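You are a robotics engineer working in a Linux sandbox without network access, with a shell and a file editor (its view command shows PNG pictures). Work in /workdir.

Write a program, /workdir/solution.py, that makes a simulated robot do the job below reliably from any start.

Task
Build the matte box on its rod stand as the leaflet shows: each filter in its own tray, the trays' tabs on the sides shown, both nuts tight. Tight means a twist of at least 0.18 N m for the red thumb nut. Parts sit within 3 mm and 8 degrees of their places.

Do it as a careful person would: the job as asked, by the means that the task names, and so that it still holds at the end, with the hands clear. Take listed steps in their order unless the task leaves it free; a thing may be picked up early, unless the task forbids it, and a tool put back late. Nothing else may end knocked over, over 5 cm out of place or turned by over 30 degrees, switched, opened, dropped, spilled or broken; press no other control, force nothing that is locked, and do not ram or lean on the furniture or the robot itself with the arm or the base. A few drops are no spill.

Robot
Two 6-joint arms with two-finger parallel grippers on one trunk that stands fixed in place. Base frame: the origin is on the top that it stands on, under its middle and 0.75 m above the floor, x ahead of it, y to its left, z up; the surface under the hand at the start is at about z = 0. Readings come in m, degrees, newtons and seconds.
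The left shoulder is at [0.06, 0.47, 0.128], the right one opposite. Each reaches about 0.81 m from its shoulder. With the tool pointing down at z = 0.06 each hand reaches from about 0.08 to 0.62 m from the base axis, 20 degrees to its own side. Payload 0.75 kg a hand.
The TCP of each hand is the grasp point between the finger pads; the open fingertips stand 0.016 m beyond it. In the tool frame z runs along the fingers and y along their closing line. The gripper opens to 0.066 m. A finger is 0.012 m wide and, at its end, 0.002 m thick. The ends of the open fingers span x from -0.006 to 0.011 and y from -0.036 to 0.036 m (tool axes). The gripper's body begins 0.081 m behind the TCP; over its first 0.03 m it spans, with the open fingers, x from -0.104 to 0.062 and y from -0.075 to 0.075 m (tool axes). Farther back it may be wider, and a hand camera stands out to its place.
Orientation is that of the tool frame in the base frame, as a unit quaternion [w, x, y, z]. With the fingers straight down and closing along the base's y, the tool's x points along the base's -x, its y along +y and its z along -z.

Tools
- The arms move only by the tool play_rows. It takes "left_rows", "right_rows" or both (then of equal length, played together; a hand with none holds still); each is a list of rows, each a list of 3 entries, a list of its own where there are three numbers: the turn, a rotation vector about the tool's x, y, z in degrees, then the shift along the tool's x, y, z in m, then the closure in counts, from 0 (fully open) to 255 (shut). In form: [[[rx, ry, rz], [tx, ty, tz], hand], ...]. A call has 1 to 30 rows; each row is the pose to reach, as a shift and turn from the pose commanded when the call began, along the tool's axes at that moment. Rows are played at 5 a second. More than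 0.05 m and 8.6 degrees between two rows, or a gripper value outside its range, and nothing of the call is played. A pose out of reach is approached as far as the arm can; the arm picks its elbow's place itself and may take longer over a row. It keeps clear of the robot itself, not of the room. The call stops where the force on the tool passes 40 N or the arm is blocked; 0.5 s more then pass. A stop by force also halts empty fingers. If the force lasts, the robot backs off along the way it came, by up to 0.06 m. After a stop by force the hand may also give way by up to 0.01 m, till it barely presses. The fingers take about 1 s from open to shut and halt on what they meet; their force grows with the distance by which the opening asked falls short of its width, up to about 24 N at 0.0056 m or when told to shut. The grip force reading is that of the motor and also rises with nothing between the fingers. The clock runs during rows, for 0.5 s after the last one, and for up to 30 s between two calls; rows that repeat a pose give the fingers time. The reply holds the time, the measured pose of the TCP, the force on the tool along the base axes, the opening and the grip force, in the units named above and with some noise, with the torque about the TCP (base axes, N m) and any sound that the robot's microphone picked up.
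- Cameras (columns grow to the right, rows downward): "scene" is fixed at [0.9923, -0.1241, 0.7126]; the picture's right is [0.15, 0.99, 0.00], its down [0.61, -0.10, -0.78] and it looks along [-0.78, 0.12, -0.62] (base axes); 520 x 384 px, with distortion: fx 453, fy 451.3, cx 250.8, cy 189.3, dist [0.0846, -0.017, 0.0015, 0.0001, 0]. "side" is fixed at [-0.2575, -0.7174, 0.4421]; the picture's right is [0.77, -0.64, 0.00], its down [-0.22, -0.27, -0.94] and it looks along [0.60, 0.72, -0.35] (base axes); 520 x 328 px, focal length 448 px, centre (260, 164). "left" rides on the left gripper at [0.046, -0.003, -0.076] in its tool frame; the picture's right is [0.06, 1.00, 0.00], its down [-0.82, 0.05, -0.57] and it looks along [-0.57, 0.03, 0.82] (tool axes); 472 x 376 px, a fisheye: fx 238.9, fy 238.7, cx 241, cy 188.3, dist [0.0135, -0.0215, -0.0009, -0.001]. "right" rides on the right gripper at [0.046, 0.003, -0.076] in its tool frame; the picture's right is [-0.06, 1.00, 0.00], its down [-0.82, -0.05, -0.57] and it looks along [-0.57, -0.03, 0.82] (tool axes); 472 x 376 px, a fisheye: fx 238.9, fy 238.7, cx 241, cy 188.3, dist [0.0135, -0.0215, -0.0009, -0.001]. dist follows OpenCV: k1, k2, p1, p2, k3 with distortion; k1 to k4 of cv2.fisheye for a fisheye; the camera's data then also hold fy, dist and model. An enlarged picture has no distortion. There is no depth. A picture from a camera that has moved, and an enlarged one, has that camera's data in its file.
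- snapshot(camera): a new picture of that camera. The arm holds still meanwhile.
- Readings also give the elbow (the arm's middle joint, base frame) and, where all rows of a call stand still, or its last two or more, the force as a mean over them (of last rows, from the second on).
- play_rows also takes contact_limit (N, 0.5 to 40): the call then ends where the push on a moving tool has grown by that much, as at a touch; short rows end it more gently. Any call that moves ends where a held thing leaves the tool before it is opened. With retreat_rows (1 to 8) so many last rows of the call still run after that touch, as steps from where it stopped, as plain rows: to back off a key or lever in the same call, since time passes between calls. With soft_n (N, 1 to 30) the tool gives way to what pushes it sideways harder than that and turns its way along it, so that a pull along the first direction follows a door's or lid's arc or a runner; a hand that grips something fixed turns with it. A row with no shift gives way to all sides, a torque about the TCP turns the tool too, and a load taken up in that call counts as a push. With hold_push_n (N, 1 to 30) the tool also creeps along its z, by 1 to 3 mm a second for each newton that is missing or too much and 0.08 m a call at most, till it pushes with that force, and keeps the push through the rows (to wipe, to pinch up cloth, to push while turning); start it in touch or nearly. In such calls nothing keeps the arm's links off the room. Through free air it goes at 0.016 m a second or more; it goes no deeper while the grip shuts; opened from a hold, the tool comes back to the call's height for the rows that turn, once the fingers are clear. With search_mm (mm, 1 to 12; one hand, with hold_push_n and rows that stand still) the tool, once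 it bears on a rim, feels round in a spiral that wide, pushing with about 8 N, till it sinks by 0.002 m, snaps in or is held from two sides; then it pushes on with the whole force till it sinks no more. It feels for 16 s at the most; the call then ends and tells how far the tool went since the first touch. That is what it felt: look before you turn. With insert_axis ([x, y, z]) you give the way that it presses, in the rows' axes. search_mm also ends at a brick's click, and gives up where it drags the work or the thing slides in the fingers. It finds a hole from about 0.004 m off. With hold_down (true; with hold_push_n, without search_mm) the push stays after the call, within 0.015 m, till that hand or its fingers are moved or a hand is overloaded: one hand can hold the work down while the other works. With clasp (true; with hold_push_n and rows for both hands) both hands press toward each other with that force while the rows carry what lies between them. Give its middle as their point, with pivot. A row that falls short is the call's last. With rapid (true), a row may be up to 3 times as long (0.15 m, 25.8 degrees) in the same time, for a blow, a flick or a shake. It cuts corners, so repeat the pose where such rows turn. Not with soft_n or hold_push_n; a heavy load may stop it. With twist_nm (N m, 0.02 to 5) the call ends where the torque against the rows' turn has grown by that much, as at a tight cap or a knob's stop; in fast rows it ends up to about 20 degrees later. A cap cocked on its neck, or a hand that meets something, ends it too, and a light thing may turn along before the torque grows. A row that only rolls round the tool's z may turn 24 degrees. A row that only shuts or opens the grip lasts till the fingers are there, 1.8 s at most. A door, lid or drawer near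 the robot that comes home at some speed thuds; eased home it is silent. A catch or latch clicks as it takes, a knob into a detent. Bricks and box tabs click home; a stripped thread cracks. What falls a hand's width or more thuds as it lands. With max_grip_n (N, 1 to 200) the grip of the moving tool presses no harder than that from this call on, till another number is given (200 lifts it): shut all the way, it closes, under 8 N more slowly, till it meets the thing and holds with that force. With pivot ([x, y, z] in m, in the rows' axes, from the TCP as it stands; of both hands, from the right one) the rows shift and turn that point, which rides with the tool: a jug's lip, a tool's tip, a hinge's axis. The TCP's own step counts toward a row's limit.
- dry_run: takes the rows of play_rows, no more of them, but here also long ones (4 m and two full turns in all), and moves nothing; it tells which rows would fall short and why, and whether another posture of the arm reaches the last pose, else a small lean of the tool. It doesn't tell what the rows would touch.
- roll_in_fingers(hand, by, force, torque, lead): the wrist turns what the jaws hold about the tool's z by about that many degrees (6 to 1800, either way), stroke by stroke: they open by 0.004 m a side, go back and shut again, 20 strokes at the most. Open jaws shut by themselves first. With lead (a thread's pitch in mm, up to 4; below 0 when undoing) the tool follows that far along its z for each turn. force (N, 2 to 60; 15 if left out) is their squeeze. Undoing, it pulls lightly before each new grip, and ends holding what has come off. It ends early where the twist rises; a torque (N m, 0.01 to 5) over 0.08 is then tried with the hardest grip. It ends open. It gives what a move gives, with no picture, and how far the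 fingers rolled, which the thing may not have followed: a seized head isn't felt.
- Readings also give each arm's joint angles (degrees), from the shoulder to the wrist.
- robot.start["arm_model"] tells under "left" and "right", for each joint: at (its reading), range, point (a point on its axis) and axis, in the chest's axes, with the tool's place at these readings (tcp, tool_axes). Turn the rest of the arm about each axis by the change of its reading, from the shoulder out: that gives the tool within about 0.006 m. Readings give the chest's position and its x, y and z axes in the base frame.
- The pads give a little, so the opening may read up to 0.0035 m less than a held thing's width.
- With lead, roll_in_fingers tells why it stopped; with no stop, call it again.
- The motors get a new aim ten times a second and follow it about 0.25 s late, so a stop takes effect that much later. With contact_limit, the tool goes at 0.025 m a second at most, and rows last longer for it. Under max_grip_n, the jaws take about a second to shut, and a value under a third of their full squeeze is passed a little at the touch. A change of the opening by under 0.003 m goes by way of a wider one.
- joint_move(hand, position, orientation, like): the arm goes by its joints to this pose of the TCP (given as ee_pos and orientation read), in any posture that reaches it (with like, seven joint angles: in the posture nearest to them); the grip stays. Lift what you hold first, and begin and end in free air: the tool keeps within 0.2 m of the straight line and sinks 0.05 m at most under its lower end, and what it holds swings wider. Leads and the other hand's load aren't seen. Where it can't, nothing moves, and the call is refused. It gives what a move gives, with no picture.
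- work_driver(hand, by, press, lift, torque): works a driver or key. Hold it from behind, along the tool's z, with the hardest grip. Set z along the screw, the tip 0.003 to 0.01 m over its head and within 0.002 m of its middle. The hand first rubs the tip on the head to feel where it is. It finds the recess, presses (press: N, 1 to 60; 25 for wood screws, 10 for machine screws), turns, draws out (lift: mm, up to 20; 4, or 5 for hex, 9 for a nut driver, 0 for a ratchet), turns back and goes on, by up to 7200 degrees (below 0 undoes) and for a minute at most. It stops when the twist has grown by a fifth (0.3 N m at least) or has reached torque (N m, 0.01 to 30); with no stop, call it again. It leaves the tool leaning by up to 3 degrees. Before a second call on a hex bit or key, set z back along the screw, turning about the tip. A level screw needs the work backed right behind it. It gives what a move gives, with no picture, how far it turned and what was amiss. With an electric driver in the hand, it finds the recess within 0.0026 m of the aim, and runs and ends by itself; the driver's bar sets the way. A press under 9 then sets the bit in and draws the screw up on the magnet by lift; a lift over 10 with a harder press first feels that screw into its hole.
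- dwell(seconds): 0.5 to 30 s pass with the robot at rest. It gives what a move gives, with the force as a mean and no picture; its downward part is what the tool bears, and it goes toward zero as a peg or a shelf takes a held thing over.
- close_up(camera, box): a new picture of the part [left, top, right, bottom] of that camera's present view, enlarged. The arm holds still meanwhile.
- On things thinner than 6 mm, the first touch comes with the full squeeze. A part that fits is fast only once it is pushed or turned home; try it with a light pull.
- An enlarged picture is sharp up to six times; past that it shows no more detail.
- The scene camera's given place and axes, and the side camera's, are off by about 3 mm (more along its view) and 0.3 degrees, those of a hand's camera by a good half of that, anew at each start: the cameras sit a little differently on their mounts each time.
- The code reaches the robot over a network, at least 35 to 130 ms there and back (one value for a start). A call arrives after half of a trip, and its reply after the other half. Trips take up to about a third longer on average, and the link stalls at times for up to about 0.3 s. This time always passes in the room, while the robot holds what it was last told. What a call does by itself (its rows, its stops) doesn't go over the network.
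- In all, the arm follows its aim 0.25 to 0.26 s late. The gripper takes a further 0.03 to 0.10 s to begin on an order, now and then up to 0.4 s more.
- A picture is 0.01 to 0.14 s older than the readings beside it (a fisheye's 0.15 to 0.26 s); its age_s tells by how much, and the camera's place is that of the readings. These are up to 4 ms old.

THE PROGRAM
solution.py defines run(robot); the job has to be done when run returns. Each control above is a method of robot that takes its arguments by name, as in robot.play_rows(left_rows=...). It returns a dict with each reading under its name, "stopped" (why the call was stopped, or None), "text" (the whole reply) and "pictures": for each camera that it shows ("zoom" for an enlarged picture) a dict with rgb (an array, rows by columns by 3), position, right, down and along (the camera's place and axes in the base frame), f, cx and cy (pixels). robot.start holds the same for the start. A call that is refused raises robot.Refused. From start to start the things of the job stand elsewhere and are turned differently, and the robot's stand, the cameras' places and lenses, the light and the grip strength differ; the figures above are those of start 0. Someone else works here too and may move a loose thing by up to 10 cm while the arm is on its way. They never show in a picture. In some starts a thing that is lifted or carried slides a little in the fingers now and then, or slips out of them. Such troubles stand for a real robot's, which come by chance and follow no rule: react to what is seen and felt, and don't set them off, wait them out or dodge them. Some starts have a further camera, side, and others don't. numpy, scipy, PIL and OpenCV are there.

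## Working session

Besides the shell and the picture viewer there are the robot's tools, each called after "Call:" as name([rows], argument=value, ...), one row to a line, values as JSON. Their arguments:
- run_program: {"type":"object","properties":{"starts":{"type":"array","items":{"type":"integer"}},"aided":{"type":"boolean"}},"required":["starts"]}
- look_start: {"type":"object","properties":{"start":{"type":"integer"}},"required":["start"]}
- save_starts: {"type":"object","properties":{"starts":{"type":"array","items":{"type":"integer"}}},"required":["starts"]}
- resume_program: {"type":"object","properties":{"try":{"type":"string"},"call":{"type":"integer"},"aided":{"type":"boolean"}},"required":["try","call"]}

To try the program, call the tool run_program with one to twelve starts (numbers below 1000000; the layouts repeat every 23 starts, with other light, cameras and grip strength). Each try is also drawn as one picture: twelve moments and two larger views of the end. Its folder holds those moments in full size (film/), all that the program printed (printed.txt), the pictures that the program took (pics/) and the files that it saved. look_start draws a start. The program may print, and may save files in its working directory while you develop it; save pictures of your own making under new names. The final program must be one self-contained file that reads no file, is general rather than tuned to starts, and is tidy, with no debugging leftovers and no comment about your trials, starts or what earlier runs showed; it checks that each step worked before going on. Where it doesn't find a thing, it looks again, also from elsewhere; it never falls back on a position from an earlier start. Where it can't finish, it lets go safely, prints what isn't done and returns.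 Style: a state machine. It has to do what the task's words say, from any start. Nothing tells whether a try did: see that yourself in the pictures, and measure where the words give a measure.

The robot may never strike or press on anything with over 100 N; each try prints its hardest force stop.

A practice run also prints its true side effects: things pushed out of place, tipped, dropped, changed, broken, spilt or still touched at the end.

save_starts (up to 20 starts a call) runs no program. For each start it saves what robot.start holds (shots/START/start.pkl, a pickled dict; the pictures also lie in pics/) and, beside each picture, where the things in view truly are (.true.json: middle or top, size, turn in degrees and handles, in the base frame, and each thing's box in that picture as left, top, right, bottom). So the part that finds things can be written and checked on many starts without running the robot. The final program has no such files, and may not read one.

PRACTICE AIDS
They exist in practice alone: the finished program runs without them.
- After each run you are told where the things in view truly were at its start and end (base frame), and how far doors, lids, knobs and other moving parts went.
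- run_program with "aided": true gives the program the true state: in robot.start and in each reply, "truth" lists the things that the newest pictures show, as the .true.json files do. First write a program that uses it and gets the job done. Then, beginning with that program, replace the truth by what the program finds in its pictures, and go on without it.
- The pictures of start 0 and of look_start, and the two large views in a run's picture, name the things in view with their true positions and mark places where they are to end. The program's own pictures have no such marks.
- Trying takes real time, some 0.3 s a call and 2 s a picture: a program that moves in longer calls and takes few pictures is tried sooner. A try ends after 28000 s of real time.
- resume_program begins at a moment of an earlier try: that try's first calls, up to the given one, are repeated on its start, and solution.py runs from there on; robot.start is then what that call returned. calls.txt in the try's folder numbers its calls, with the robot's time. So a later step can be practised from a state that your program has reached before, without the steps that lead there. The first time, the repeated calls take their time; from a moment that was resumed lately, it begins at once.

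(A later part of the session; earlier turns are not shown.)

```bash
cd /workdir && wc -l src/*.py dev/*.py && cat src/a_geom.py src/b_solid.py
```

```text
   83 src/a_geom.py
  154 src/b_solid.py
   61 src/c_models.py
  294 src/d_vision.py
   76 src/e_kin.py
  224 src/f_arm.py
  253 src/g_world.py
   54 dev/base.py
   48 dev/cal2.py
   64 dev/calib.py
   27 dev/fing.py
   37 dev/m1.py
   58 dev/models0.py
   30 dev/v.py
 1463 total
from functools import cached_property
from itertools import product

import cv2
import numpy as np
from scipy.sparse.csgraph import dijkstra
from scipy.spatial.transform import Rotation

MM = 1e-3
DEG = np.pi / 180
UP = np.array([0.0, 0.0, 1.0])


# ---------------------------------------------------------------- poses (4 x 4 matrices)

def unit(v):
    v = np.asarray(v, float)
    return v / (np.linalg.norm(v, axis=-1, keepdims=True) + 1e-12)


def pose(rotation=None, position=(0, 0, 0)):
    T = np.eye(4)
    if rotation is not None:
        T[:3, :3] = rotation
    T[:3, 3] = position
    return T


def shift(x=0.0, y=0.0, z=0.0):
    return pose(None, (x, y, z))


def rotvec_matrix(v):
    return cv2.Rodrigues(np.asarray(v, float))[0]


def matrix_rotvec(R):
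    return Rotation.from_matrix(R).as_rotvec()


def turn(axis, degrees):
    axis = np.eye(3)["xyz".index(axis)] if isinstance(axis, str) else unit(axis)
    return pose(rotvec_matrix(axis * degrees * DEG))


def inv(T):
    return pose(T[:3, :3].T, -T[:3, :3].T @ T[:3, 3])


def apply(T, points):
    return np.asarray(points, float) @ T[:3, :3].T + T[:3, 3]


def from_twist(v):
    return pose(rotvec_matrix(v[3:]), v[:3])


def to_twist(T):
    return np.r_[T[:3, 3], matrix_rotvec(T[:3, :3])]


def blend(A, B, s):
    return A @ from_twist(s * to_twist(inv(A) @ B))


def gap(A, B):
    """Distance (m) and angle (degrees) between two poses."""
    v = to_twist(inv(A) @ B)
    return np.linalg.norm(v[:3]), np.linalg.norm(v[3:]) / DEG


def heading(T):
    return np.arctan2(T[1, 0] - T[0, 1], T[0, 0] + T[1, 1]) / DEG


def lean(T):
    return np.arccos(np.clip(T[2, 2], -1, 1)) / DEG


def wrap(degrees):
    return (degrees + 180.0) % 360.0 - 180.0


# ---------------------------------------------------------------- solids

FLAT, CONVEX, ROUND = range(3)


class Piece:
    """A convex solid lofted between two polygons given in mm."""

    def __init__(self, low, high, bevel=0.0, smooth=False, bore=None, drawn=True):
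        n = len(low)
        self.points = np.vstack([low, high]).astype(float) * MM
        self.bevel, self.bore, self.drawn = bevel * MM, bore, drawn
        faces = [list(range(n)), list(range(n, 2 * n))]
        faces += [[i, (i + 1) % n, n + (i + 1) % n, n + i] for i in range(n)]
        normals, offsets = [], []
        for face in faces:
            corners = self.points[face]
            middle = corners.mean(0)
            normal = unit(np.cross(corners - middle, np.roll(corners, -1, 0) - middle).sum(0) * 1e6)
            normal *= np.sign(normal @ (middle - self.points.mean(0)))
            normals.append(normal)
            offsets.append(normal @ middle)
        self.normals, self.offsets = np.array(normals), np.array(offsets)
        self.edges = []
        for i in range(n):
            j = (i + 1) % n
            self.edges += [(i, j, 0, 2 + i, False), (n + i, n + j, 1, 2 + i, False),
                           (j, n + j, 2 + i, 2 + j, smooth)]


def prism(outline, axis, low, high, **options):
    """A polygon drawn out along an axis; its coordinates are the two other axes in order."""
    return Piece(*(np.insert(np.array(outline, float), "xyz".index(axis), level, axis=1)
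                   for level in (low, high)), **options)


def box(x0, x1, y0, y1, z0, z1, **options):
    return prism([(x0, y0), (x1, y0), (x1, y1), (x0, y1)], "z", z0, z1, **options)


def circle(a, b, radius, n=24):
    angle = np.arange(n) * 2 * np.pi / n
    radius = radius * 2 / (1 + np.cos(np.pi / n))
    return np.c_[a + radius * np.cos(angle), b + radius * np.sin(angle)]


def rod(a, b, radius, axis, low, high, n=24, **options):
    return prism(circle(a, b, radius, n), axis, low, high, smooth=True, **options)


def ring(a, b, radius, axis, level, n=24):
    """The line segments of a circle that is drawn on a face."""
    points = np.insert(circle(a, b, radius, n), "xyz".index(axis), level, axis=1)
    return list(zip(points, np.roll(points, -1, 0)))


def frame(corners):
    """The line segments of a polygon that is drawn on a face."""
    return list(zip(corners, corners[1:] + corners[:1]))


class Shape:
    """A rigid thing: convex pieces, the edges of their union, and lines drawn on their faces."""

    def __init__(self, pieces, lines=()):
        self.pieces, self.lines = pieces, list(lines)
        self.points = np.vstack([p.points for p in pieces])
        self.low, self.high = self.points.min(0), self.points.max(0)
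        self.middle = (self.low + self.high) / 2
        self.radius = np.linalg.norm(self.points - self.middle, axis=1).max()
        self.normals = np.vstack([p.normals for p in pieces]).astype(np.float32)
        self.offsets = np.concatenate([p.offsets for p in pieces]).astype(np.float32)
        self.first = np.cumsum([0] + [len(p.offsets) for p in pieces[:-1]])

    @cached_property
    def samples(self):
        """Points along the edges of the pieces."""
        runs = [np.linspace(p.points[i], p.points[j], 2 + int(np.linalg.norm(p.points[i] - p.points[j]) / (9 * MM)))
                for p in self.pieces for i, j, *_ in p.edges]
        points = np.vstack([self.points] + runs)
        return points[np.unique(np.round(points / (2 * MM)), axis=0, return_index=True)[1]]

    def distance(self, points):
        """A lower bound of the points' distance from the solid; below zero inside."""
        height = np.asarray(points, np.float32) @ self.normals.T - self.offsets
        return np.maximum.reduceat(height, self.first, axis=1).min(1)

    def blocks(self, points, eye):
        """Which of the points the solid hides from the eye."""
        hidden = np.zeros(len(points), bool)
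        ray = eye - points
        along = np.clip(((self.middle - points) * ray).sum(1) / (ray * ray).sum(1), 0, 1)
        near = np.linalg.norm(points + along[:, None] * ray - self.middle, axis=1) < self.radius
        if not near.any():
            return hidden
        points, ray = points[near], ray[near]
        height = points.astype(np.float32) @ self.normals.T - self.offsets
        slope = ray.astype(np.float32) @ self.normals.T
        slope[np.abs(slope) < 1e-9] = 1e-9
        t = -height / slope
        enter = np.maximum.reduceat(np.where(slope < 0, t, 0), self.first, axis=1)
        leave = np.minimum.reduceat(np.where(slope > 0, t, 1), self.first, axis=1)
        hit = leave > enter
        for k, piece in enumerate(self.pieces):
            if piece.bore is not None:
                y, z, radius = np.array(piece.bore) * MM
                ends = [points + s[:, k, None] * ray for s in (enter, leave)]
                hit[:, k] &= np.maximum(*(np.hypot(e[:, 1] - y, e[:, 2] - z) for e in ends)) > radius + 0.3 * MM
        hidden[near] = hit.any(1)
        return hidden

    @cached_property
    def edges(self):
        """Arrays over the edges: ends a and b, face normals n1 and n2, the free side, the bevel and the kind."""
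        rows = [row for k, piece in enumerate(self.pieces) if piece.drawn for row in self._edges_of(k, piece)]
        for k, (a, b) in enumerate(self.lines):
            a, b = np.array(a) * MM, np.array(b) * MM
            ways = np.vstack([np.eye(3), -np.eye(3)])
            free = ways[np.argmax(self.distance((a + b) / 2 + 0.3 * MM * ways))]
            rows.append((a, b, free, free, free, 0.0, FLAT, (-1, k, 0, 0.0, 1.0)))
        names = ("a", "b", "n1", "n2", "free", "bevel", "kind", "source")
        return {name: np.array(column) for name, column in zip(names, zip(*rows))}

    def _edges_of(self, index, piece):
        for i, j, f1, f2, smooth in piece.edges:
            a, b, n1, n2 = piece.points[i], piece.points[j], piece.normals[f1], piece.normals[f2]
            count = int(np.clip(np.linalg.norm(b - a) / MM, 1, 120))
            probes = a + ((np.arange(count) + 0.5) / count)[:, None] * (b - a)
            duals = np.linalg.pinv(np.array([n1, n2])).T
            sides = np.array([duals[0] - duals[1], duals[1] - duals[0], duals[0] + duals[1]])
            filled = np.array([self.distance(probes + 0.05 * MM * side) < 0 for side in sides])
            code = np.where(~filled.any(0), 3, np.where(filled.sum(0) == 2, np.argmin(filled, 0), -1))
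            cuts = np.r_[0, np.flatnonzero(np.diff(code)) + 1, count]
            for start, end in zip(cuts[:-1], cuts[1:]):
                if code[start] < 0 or (smooth and code[start] != 3):
                    continue
                convex = code[start] == 3
                s0, s1 = start / count, end / count
                yield (a + s0 * (b - a), a + s1 * (b - a), n1, n2, unit(sides[min(code[start], 2)]),
                       piece.bevel if convex and not smooth else 0.0,
                       ROUND if smooth else CONVEX if convex else FLAT, (index, i, j, s0, s1))


def clearance(a, b, a_in_b, enough):
    """About how far two shapes are apart, up to enough."""
    for one, other, T in ((a, b, a_in_b), (b, a, inv(a_in_b))):
        points = apply(T, one.samples)
        near = ((points > other.low - enough) & (points < other.high + enough)).all(1)
        if near.any():
            enough = min(enough, float(other.distance(points[near]).min()))
    return enough
```

```bash
cd /workdir && cat src/c_models.py src/d_vision.py
```

```text
# ---------------------------------------------------------------- the kit and the robot, in mm
# A part's frame has its origin under its middle, z up, and x toward the front of the finished matte box.
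# The board's frame has its origin in the middle of its top, and x toward the leaflet.

SIDES = (-1, 1)


def rack(length, width, height, wall):
    return Shape([box(s * (width / 2 - wall), s * width / 2, -length / 2, length / 2, 0, height, bevel=0.5) for s in SIDES]
                 + [box(wall - width / 2, width / 2 - wall, s * (length / 2 - wall), s * length / 2, 0, height, bevel=0.5)
                    for s in SIDES])


def finger(s):
    def section(z, x0, x1, inner, outer):
        return [(x0, s * inner, z), (x1, s * inner, z), (x1, s * outer, z), (x0, s * outer, z)]

    tip, waist, root = section(16, -0.7, 9.2, -0.76, 0.3), section(-30, -16.2, 18.3, 3.25, 20.4), section(-60, -31, 22, 5, 27)
    return Shape([Piece(tip, waist), Piece(waist, root, drawn=False), rod(19, -50, 13, "y", s * 5, s * 27, 8, drawn=False),
                  box(-27, 22, s * 5, s * 27, -81, -60, drawn=False)])


BOARD = Shape([box(-260, 260, -340, 340, -11, 0)])
LEAFLET = Shape([prism([(65, 0), (68, 0), (168, 262), (165, 262)], "y", -210, 210),
                 prism([(68, 0), (257, 0), (168, 262)], "y", -140, 140, drawn=False)])
TRAY_RACK, FILTER_RACK, FLAG_HOLDER = rack(124, 21.4, 20, 5), rack(112, 15.4, 20, 5), rack(44, 15, 16, 5)
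FLAG_REST = Shape([box(-3, 3, -15, 15, 0, 30, drawn=False)])
STAND = Shape([box(-105, 105, -50, 50, 0, 12, bevel=2), box(-74, 32, -48, 48, 19, 42, bevel=2),
               box(-105, -86, -44.8, 44.8, 12, 41, bevel=2)]
              + [rod(-50.3, s * 28, 3, "z", 42, 61, 12) for s in SIDES]
              + [rod(s * 30, 30, 7.5, "x", -86, 55.3, 16) for s in SIDES])
HOUSING = Shape([box(-49, 8.7, -46, 46, 0, 6, bevel=0.3), box(8.7, 13.6, -62, 62, 0, 106, bore=(0, 59, 40), bevel=0.3),
                 box(13.6, 49, -62, 62, 0, 6, bevel=0.3)]
                + [box(13.6, 49, s * 57, s * 62, 6, 106, bevel=0.3) for s in SIDES]
                + [box(x0, x1, s * 50, s * 57, 6, 106, bevel=0.3) for s in SIDES
                   for x0, x1 in ((25.1, 27.6), (39, 41.5), (46.5, 49))],
                ring(0, 59, 40, "x", 8.7, 48) + ring(0, 59, 40, "x", 13.6, 48)
                + ring(-32, -28, 3.5, "z", 6, 12) + ring(-32, 28, 3.5, "z", 6, 12))
TRAY = Shape([box(-5, 5, -56, 56, 0, 5.4, bevel=1), box(-5, 5, 51, 78, 102, 130, bevel=1.3)]
             + [box(-5, 5, s * 51, s * 56, 5.4, 106, bevel=1) for s in SIDES]
             + [box(u * 2.7, u * 5, s * 46.3, s * 51, 5.4, 106, bevel=0.5) for s in SIDES for u in SIDES])
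FILTER = Shape([box(-2, 2, -50, 50, 0, 100, bevel=0.4)])
HOOD = Shape([box(-32, -28.4, -56, 56, 0, 100, bevel=0.4),
              Piece([(-28.4, -46, 0), (-28.4, 46, 0), (-28.4, 46, 98), (-28.4, -46, 98)],
                    [(32, -78, 0), (32, 78, 0), (32, 78, 108), (32, -78, 108)]),
              box(-7.8, 11.4, -22, 22, 97, 122, bevel=1)],
             frame([(-0.45, -16.5, 122), (4.05, -16.5, 122), (4.05, 16.5, 122), (-0.45, 16.5, 122)])
             + frame([(-32, -43.5, 8), (-32, 43.5, 8), (-32, 43.5, 92), (-32, -43.5, 92)]))
FLAG_PLATE = [(-33, -22), (10, -75), (45, -75), (45, 75), (10, 75), (-33, 22)]
FLAG = Shape([box(-45, -33, -18, 18, 22, 48, bevel=1), box(-40.5, -37.5, -15.5, 15.5, 0, 22, bevel=0.4),
              Piece(*([(x, y, z + (x + 33) * 0.2) for x, y in FLAG_PLATE] for z in (21, 24)))])
NUT = Shape([rod(0, 0, 13, "z", 0, 14)], ring(0, 0, 3, "z", 14, 12))

FINGERS = {s: finger(s) for s in SIDES}
HAND = Shape([box(-32, 22, -77, 77, -108, -81), box(22, 63, -16, 16, -104, -79), box(-38, 20, -32, 32, -200, -105),
              box(-108, -38, -28, 28, -148, -103)])
FOREARM = Shape([box(-30, 30, -38, 38, -20, 325)])
UPPER_ARM = Shape([box(-55, 45, -45, 45, -30, 335)])
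ARM_BASE = Shape([rod(0, 0, 105, "z", -128, -50, 12), rod(0, 0, 65, "z", -50, 35, 12)])
POLE = Shape([rod(0, 0, 55, "z", 0, 600, 12)])

# ---------------------------------------------------------------- seeing: solids fitted to pictures

class Link:
    """One rigid step of a chain of frames. With a spread (mm, degrees) a fit may correct it."""

    def __init__(self, T, spread=None):
        self.T = np.array(T)
        self.trust(spread)

    def trust(self, spread):
        """Takes the present value as the expected one, within this spread along its own axes."""
        self.expected = self.T.copy()
        self.weight = None
        if spread is not None:
            self.weight = np.diag(np.r_[np.broadcast_to(spread[0], 3) * MM, np.broadcast_to(spread[1], 3) * DEG] ** -2.0)
        return self


def chain_pose(chain):
    T = np.eye(4)
    for link in chain:
        T = T @ link.T
    return T


class Body:
    """A shape at the end of a chain of links. One that is not fitted only hides the others."""

    def __init__(self, shape, chain, fitted=True):
        self.shape, self.chain, self.fitted = shape, list(chain), fitted

    @property
    def T(self):
        return chain_pose(self.chain)


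def camera_pose(data):
    u, _, vt = np.linalg.svd(np.c_[data["right"], data["down"], data["along"]])
    return pose(u @ vt, data["position"])


class Picture:
    """An image, its lens, the chain of links that ends at the camera, and the bodies that may show in it."""

    def __init__(self, data, chain, bodies=()):
        self.rgb = np.asarray(data["rgb"])
        self.image = cv2.GaussianBlur(self.rgb.astype(np.float32), (0, 0), 0.8)
        self.size = np.array(self.rgb.shape[1::-1])
        self.focal = np.array([data["f"], data.get("fy") or data["f"]], float)
        self.centre = np.array([data["cx"], data["cy"]], float) - 0.5
        self.model, self.dist = data.get("model"), data.get("dist")
        self.chain, self.bodies = list(chain), list(bodies)
        self._maps = {}

    @property
    def T(self):
        return chain_pose(self.chain)

    def lens(self, p):
        """Pixels of points given in the camera's frame."""
        if self.model == "fisheye":
            r = np.hypot(p[..., 0], p[..., 1]) + 1e-12
            angle = np.minimum(np.arctan2(r, p[..., 2]), 1.5)
            a2, k = angle * angle, self.dist
            xy = p[..., :2] * (angle * (1 + a2 * (k[0] + a2 * (k[1] + a2 * (k[2] + a2 * k[3])))) / r)[..., None]
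        else:
            xy = p[..., :2] / np.maximum(p[..., 2:], 1e-3)
            if self.dist is not None:
                k1, k2, p1, p2, k3 = self.dist
                x, y = xy[..., 0], xy[..., 1]
                r2 = np.minimum(x * x + y * y, 1.5)
                gain = 1 + r2 * (k1 + r2 * (k2 + r2 * k3))
                xy = np.stack([x * gain + 2 * p1 * x * y + p2 * (r2 + 2 * x * x),
                               y * gain + p1 * (r2 + 2 * y * y) + 2 * p2 * x * y], -1)
        return xy * self.focal + self.centre

    def pixels(self, points):
        return self.lens(apply(inv(self.T), points))

    def rays(self, pixels):
        """Directions in the base frame through these pixels."""
        xy = ((np.asarray(pixels, float).reshape(-1, 1, 2)) - self.centre) / self.focal
        if self.model == "fisheye":
            xy = cv2.fisheye.undistortPoints(xy, np.eye(3), np.asarray(self.dist, float))
        elif self.dist is not None:
            xy = cv2.undistortPoints(xy, np.eye(3), np.asarray(self.dist, float))
        return unit(np.c_[xy.reshape(-1, 2), np.ones(len(xy))]) @ self.T[:3, :3].T

    def inside(self, uv, margin=2):
        ok = ((uv >= margin) & (uv <= self.size - 1 - margin)).all(-1)
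        if self.model == "fisheye":
            ok &= np.linalg.norm((uv - self.centre) / self.focal, axis=-1) < 0.97
        return ok

    def hidden(self, points, skip=None):
        """Which of these points (base frame) lie behind one of the bodies."""
        hidden, eye = np.zeros(len(points), bool), self.T[:3, 3]
        for body in self.bodies:
            if body is not skip and not hidden.all():
                back = inv(body.T)
                hidden[~hidden] = body.shape.blocks(apply(back, points[~hidden]), apply(back, eye))
        return hidden

    def orientation_maps(self, tolerance):
        """For eight directions, how clear an edge across that direction lies within the tolerance (px)."""
        if tolerance not in self._maps:
            soft = cv2.GaussianBlur(self.image, (0, 0), 0.7)
            gx, gy = (cv2.Sobel(soft, cv2.CV_32F, dx, 1 - dx, scale=1 / 8) for dx in (1, 0))
            xx, yy, xy = (gx * gx).mean(2), (gy * gy).mean(2), (gx * gy).mean(2)
            strength = np.sqrt(np.hypot(xx - yy, 2 * xy))
            strength = strength ** 2 / (strength ** 2 + 3.0 ** 2)
            angle = 0.5 * np.arctan2(2 * xy, xx - yy)
            disc = cv2.getStructuringElement(cv2.MORPH_ELLIPSE, (2 * (tolerance // 2) + 1,) * 2)
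            maps = []
            for k in range(8):
                response = cv2.dilate(strength * np.cos(angle - k * np.pi / 8) ** 16, disc)
                maps.append(cv2.GaussianBlur(response, (0, 0), tolerance / 2.5))
            maps = np.array(maps)
            self._maps[tolerance] = maps - 0.7 * maps.mean(0)
        return self._maps[tolerance]


class Marks:
    """Points on the edges of one body that a picture should show."""

    def __init__(self, picture, body, spacing, margin=2):
        self.picture, self.body = picture, body
        e = body.shape.edges
        to_camera = inv(picture.T) @ body.T
        eye = inv(to_camera)[:3, 3]
        view = unit(eye - (e["a"] + e["b"]) / 2)
        face1, face2 = (e["n1"] * view).sum(1), (e["n2"] * view).sum(1)
        outline = (face1 * face2 < 0) & (e["kind"] != FLAT)
        shown = np.where(e["kind"] == ROUND, outline, (e["kind"] == FLAT) | (np.maximum(face1, face2) > 0))
        depth = np.maximum(np.linalg.norm(eye - (e["a"] + e["b"]) / 2, axis=1), 0.05)
        length = np.linalg.norm(np.cross(e["b"] - e["a"], view), axis=1) / depth * picture.focal[0]
        total = np.floor(np.cumsum(np.where(shown, np.minimum(length / spacing, 200), 0)) + 0.5).astype(int)
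        counts = np.diff(np.r_[0, total])
        index = np.repeat(np.arange(len(counts)), counts)
        part = (np.arange(len(index)) - np.repeat(total - counts, counts) + 0.5) / counts[index]
        points = e["a"][index] + part[:, None] * (e["b"] - e["a"])[index]
        seen = apply(to_camera, points)
        keep = picture.inside(picture.lens(seen), margin) & (seen[:, 2] > 0.02)
        probes = apply(body.T, points[keep] + 0.15 * MM * e["free"][index[keep]])
        keep[keep] = ~picture.hidden(probes)
        index, points = index[keep], points[keep]
        self.index, self.part, self.outline = index, part[keep], outline[index]
        self.tangents = unit(e["b"] - e["a"])[index]
        self.outward = unit(np.cross(self.tangents, eye - points))
        self.outward *= np.where((self.outward * e["free"][index]).sum(1) < 0, -1, 1)[:, None]
        rounded = np.where(self.outline[:, None], self.outward, e["free"][index])
        self.points = points + e["bevel"][index, None] * (rounded - (e["n1"] + e["n2"])[index])

    def __len__(self):
        return len(self.points)

    def project(self, T=None):
        """Pixels of the marks and the edges' normals there, pointing out of the body."""
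        T = inv(self.picture.T) @ (self.body.T if T is None else T)
        uv = self.picture.lens(apply(T, self.points))
        along = unit(self.picture.lens(apply(T, self.points + 0.2 * MM * self.tangents)) - uv)
        out = self.picture.lens(apply(T, self.points + 0.2 * MM * self.outward)) - uv
        normal = along[:, ::-1] * (1, -1)
        return uv, normal * np.where((normal * out).sum(1) < 0, -1, 1)[:, None]

    def scan(self, reach):
        """Reads the picture across each mark and keeps the clearness and the place of the steps found."""
        self.origin, self.normal = self.project()
        steps = np.arange(-reach - 2, reach + 3, dtype=np.float32)
        line = self.origin[:, None] + steps[None, :, None] * self.normal[:, None]
        along = self.normal[:, None, ::-1] * (1, -1)
        profile = sum(cv2.remap(self.picture.image, (line + s * along).astype(np.float32), None, cv2.INTER_LINEAR,
                                borderMode=cv2.BORDER_REPLICATE) for s in (-3, -1, 1, 3)) / 4
        slope = np.sqrt((((profile[:, 2:] - profile[:, :-2]) / 2) ** 2).mean(2))
        left, mid, right = slope[:, :-2], slope[:, 1:-1], slope[:, 2:]
        peak = (mid >= left) & (mid > right) & (mid > 1.0) & self.picture.inside(line[:, 2:-2], 1)
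        self.places = steps[2:-2] + np.where(peak, 0.5 * (left - right) / np.minimum(left - 2 * mid + right, -1e-6), 0)
        self.clearness = np.where(peak, mid ** 2 / (mid ** 2 + 3.5 ** 2) * (1 + mid / 40), 0)

    def match(self, width):
        """For each mark, how far (px) the likely step lies from its present place, and how sure that is."""
        uv = self.picture.pixels(apply(self.body.T, self.points))
        offsets = self.places - ((uv - self.origin) * self.normal).sum(1)[:, None]
        odds = self.clearness * np.exp(-0.5 * (offsets / width) ** 2)
        best = odds.argmax(1)[:, None]
        top = np.take_along_axis(odds, best, 1)[:, 0]
        return np.take_along_axis(offsets, best, 1)[:, 0], top / (odds.sum(1) + 0.15)

    def jacobian(self, columns, size):
        """How each mark moves along its normal (px) with the twists of the links."""
        camera = self.picture.T
        points = apply(self.body.T, self.points)
        seen = apply(inv(camera), points)
        uv = self.picture.lens(seen)
        slope = np.stack([((self.picture.lens(seen + 1e-6 * axis) - uv) * self.normal).sum(1) for axis in np.eye(3)], 1)
        slope = slope @ camera[:3, :3].T / 1e-6
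        J = np.zeros((len(points), size))
        for chain, sign in ((self.body.chain, 1), (self.picture.chain, -1)):
            T = np.eye(4)
            for link in chain:
                T = T @ link.T
                if link in columns:
                    k = columns[link]
                    J[:, k:k + 3] += sign * slope @ T[:3, :3]
                    J[:, k + 3:k + 6] += sign * np.cross(points - T[:3, 3], slope) @ T[:3, :3]
        return J


def marks_of(pictures, spacing, margin=2):
    found = [Marks(p, body, spacing, margin) for p in pictures for body in p.bodies if body.fitted]
    return [m for m in found if len(m)]


class Fit:
    """Corrects the free links so that the bodies' edges lie on the steps in the pictures."""

    def __init__(self, pictures, widths=(6, 3, 1.5, 1), spacing=8):
        links = [link for p in pictures for chain in [p.chain] + [b.chain for b in p.bodies if b.fitted]
                 for link in chain if link.weight is not None]
        self.columns = {link: 6 * k for k, link in enumerate(dict.fromkeys(links))}
        for width in widths:
            self.marks = marks_of(pictures, spacing)
            for m in self.marks:
                m.scan(int(3 * width) + 1)
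            for narrowing in (1.0, 0.85, 0.7):
                self.step(max(width * narrowing, 0.9))

    def step(self, width):
        size = 6 * len(self.columns)
        H, g = np.zeros((size, size)), np.zeros(size)
        for link, k in self.columns.items():
            H[k:k + 6, k:k + 6] = link.weight
            g[k:k + 6] = link.weight @ to_twist(inv(link.T) @ link.expected)
        for m in self.marks:
            offset, sure = m.match(width)
            J = m.jacobian(self.columns, size)
            w = sure * np.where(m.outline, 1.0, 0.4) / (1.0 + 0.5 * width) ** 2
            H += J.T @ (w[:, None] * J)
            g += J.T @ (w * offset)
        self.covariance = np.linalg.inv(H)
        delta = self.covariance @ g
        for link, k in self.columns.items():
            link.T = link.T @ from_twist(delta[k:k + 6])

    def support(self, shape=None, picture=None, width=1.2):
        """The share of a shape's outline that lies on a step, and the number of marks that this rests on."""
        hits = [(np.abs(offset) < width)[m.outline] & (sure > 0.25)[m.outline] for m in self.marks
                if shape in (None, m.body.shape) and picture in (None, m.picture) for offset, sure in [m.match(width)]]
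        hits = np.concatenate(hits) if hits else np.zeros(0)
        return hits.sum() / max(len(hits), 1), len(hits)

    def spread(self, link):
        """The standard deviations of a link's twist (mm, degrees)."""
        k = self.columns[link]
        return np.sqrt(np.diag(self.covariance)[k:k + 6]) / np.r_[[MM] * 3, [DEG] * 3]


def direction_bins(normal):
    return np.round(np.arctan2(normal[..., 1], normal[..., 0]) / (np.pi / 8)).astype(int) % 8


def aim_camera(picture, link, degrees, rolls=(0,), tolerance=4):
    """Turns a link about its camera so that the bodies beyond that link fall on the picture's edges."""
    reach = int(picture.focal[0] * degrees * DEG) + 1
    marks = [m for m in marks_of([picture], 9, -reach // 2) if link not in m.body.chain]
    if not marks:
        return 0.0
    points = np.vstack([apply(inv(picture.T) @ m.body.T, m.points) for m in marks])
    bins = direction_bins(np.vstack([m.project()[1] for m in marks]))
    weights = np.concatenate([np.where(m.outline, 1.0, 0.4) for m in marks])
    maps = picture.orientation_maps(tolerance)
    view = unit(unit(points).mean(0))
    across = unit(np.cross(view, (1, 0, 0)))
    axes = np.array([across, np.cross(view, across), view])
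    step = 0.75 * tolerance / picture.focal[0] * (view[2] if picture.model is None else 1.0)
    grid = np.arange(-int(degrees * DEG / step), int(degrees * DEG / step) + 1) * step
    best = (-np.inf, None)
    for roll in rolls:
        turns = np.stack(np.meshgrid(grid, grid, [roll * DEG]), -1).reshape(-1, 3)
        rolled = points @ rotvec_matrix(view * roll * DEG).T
        uv = picture.lens(rolled)
        flow = np.array([(picture.lens(rolled + 1e-4 * np.cross(a, rolled)) - uv) / 1e-4 for a in axes[:2]])
        moved = (uv + np.tensordot(turns[:, :2], flow, 1) + 0.5).astype(np.int32)
        u, v = moved[..., 0], moved[..., 1]
        ok = (u >= 0) & (v >= 0) & (u < picture.size[0]) & (v < picture.size[1])
        scores = (maps[bins, v * ok, u * ok] * ok) @ weights / weights.sum()
        if scores.max() > best[0]:
            best = (scores.max(), turns[scores.argmax()])
    swing = rotvec_matrix(best[1][:2] @ axes[:2]) @ rotvec_matrix(view * best[1][2])
    after = chain_pose(picture.chain[picture.chain.index(link) + 1:])
    link.T = link.T @ after @ pose(swing.T) @ inv(after)
    return best[0]
```

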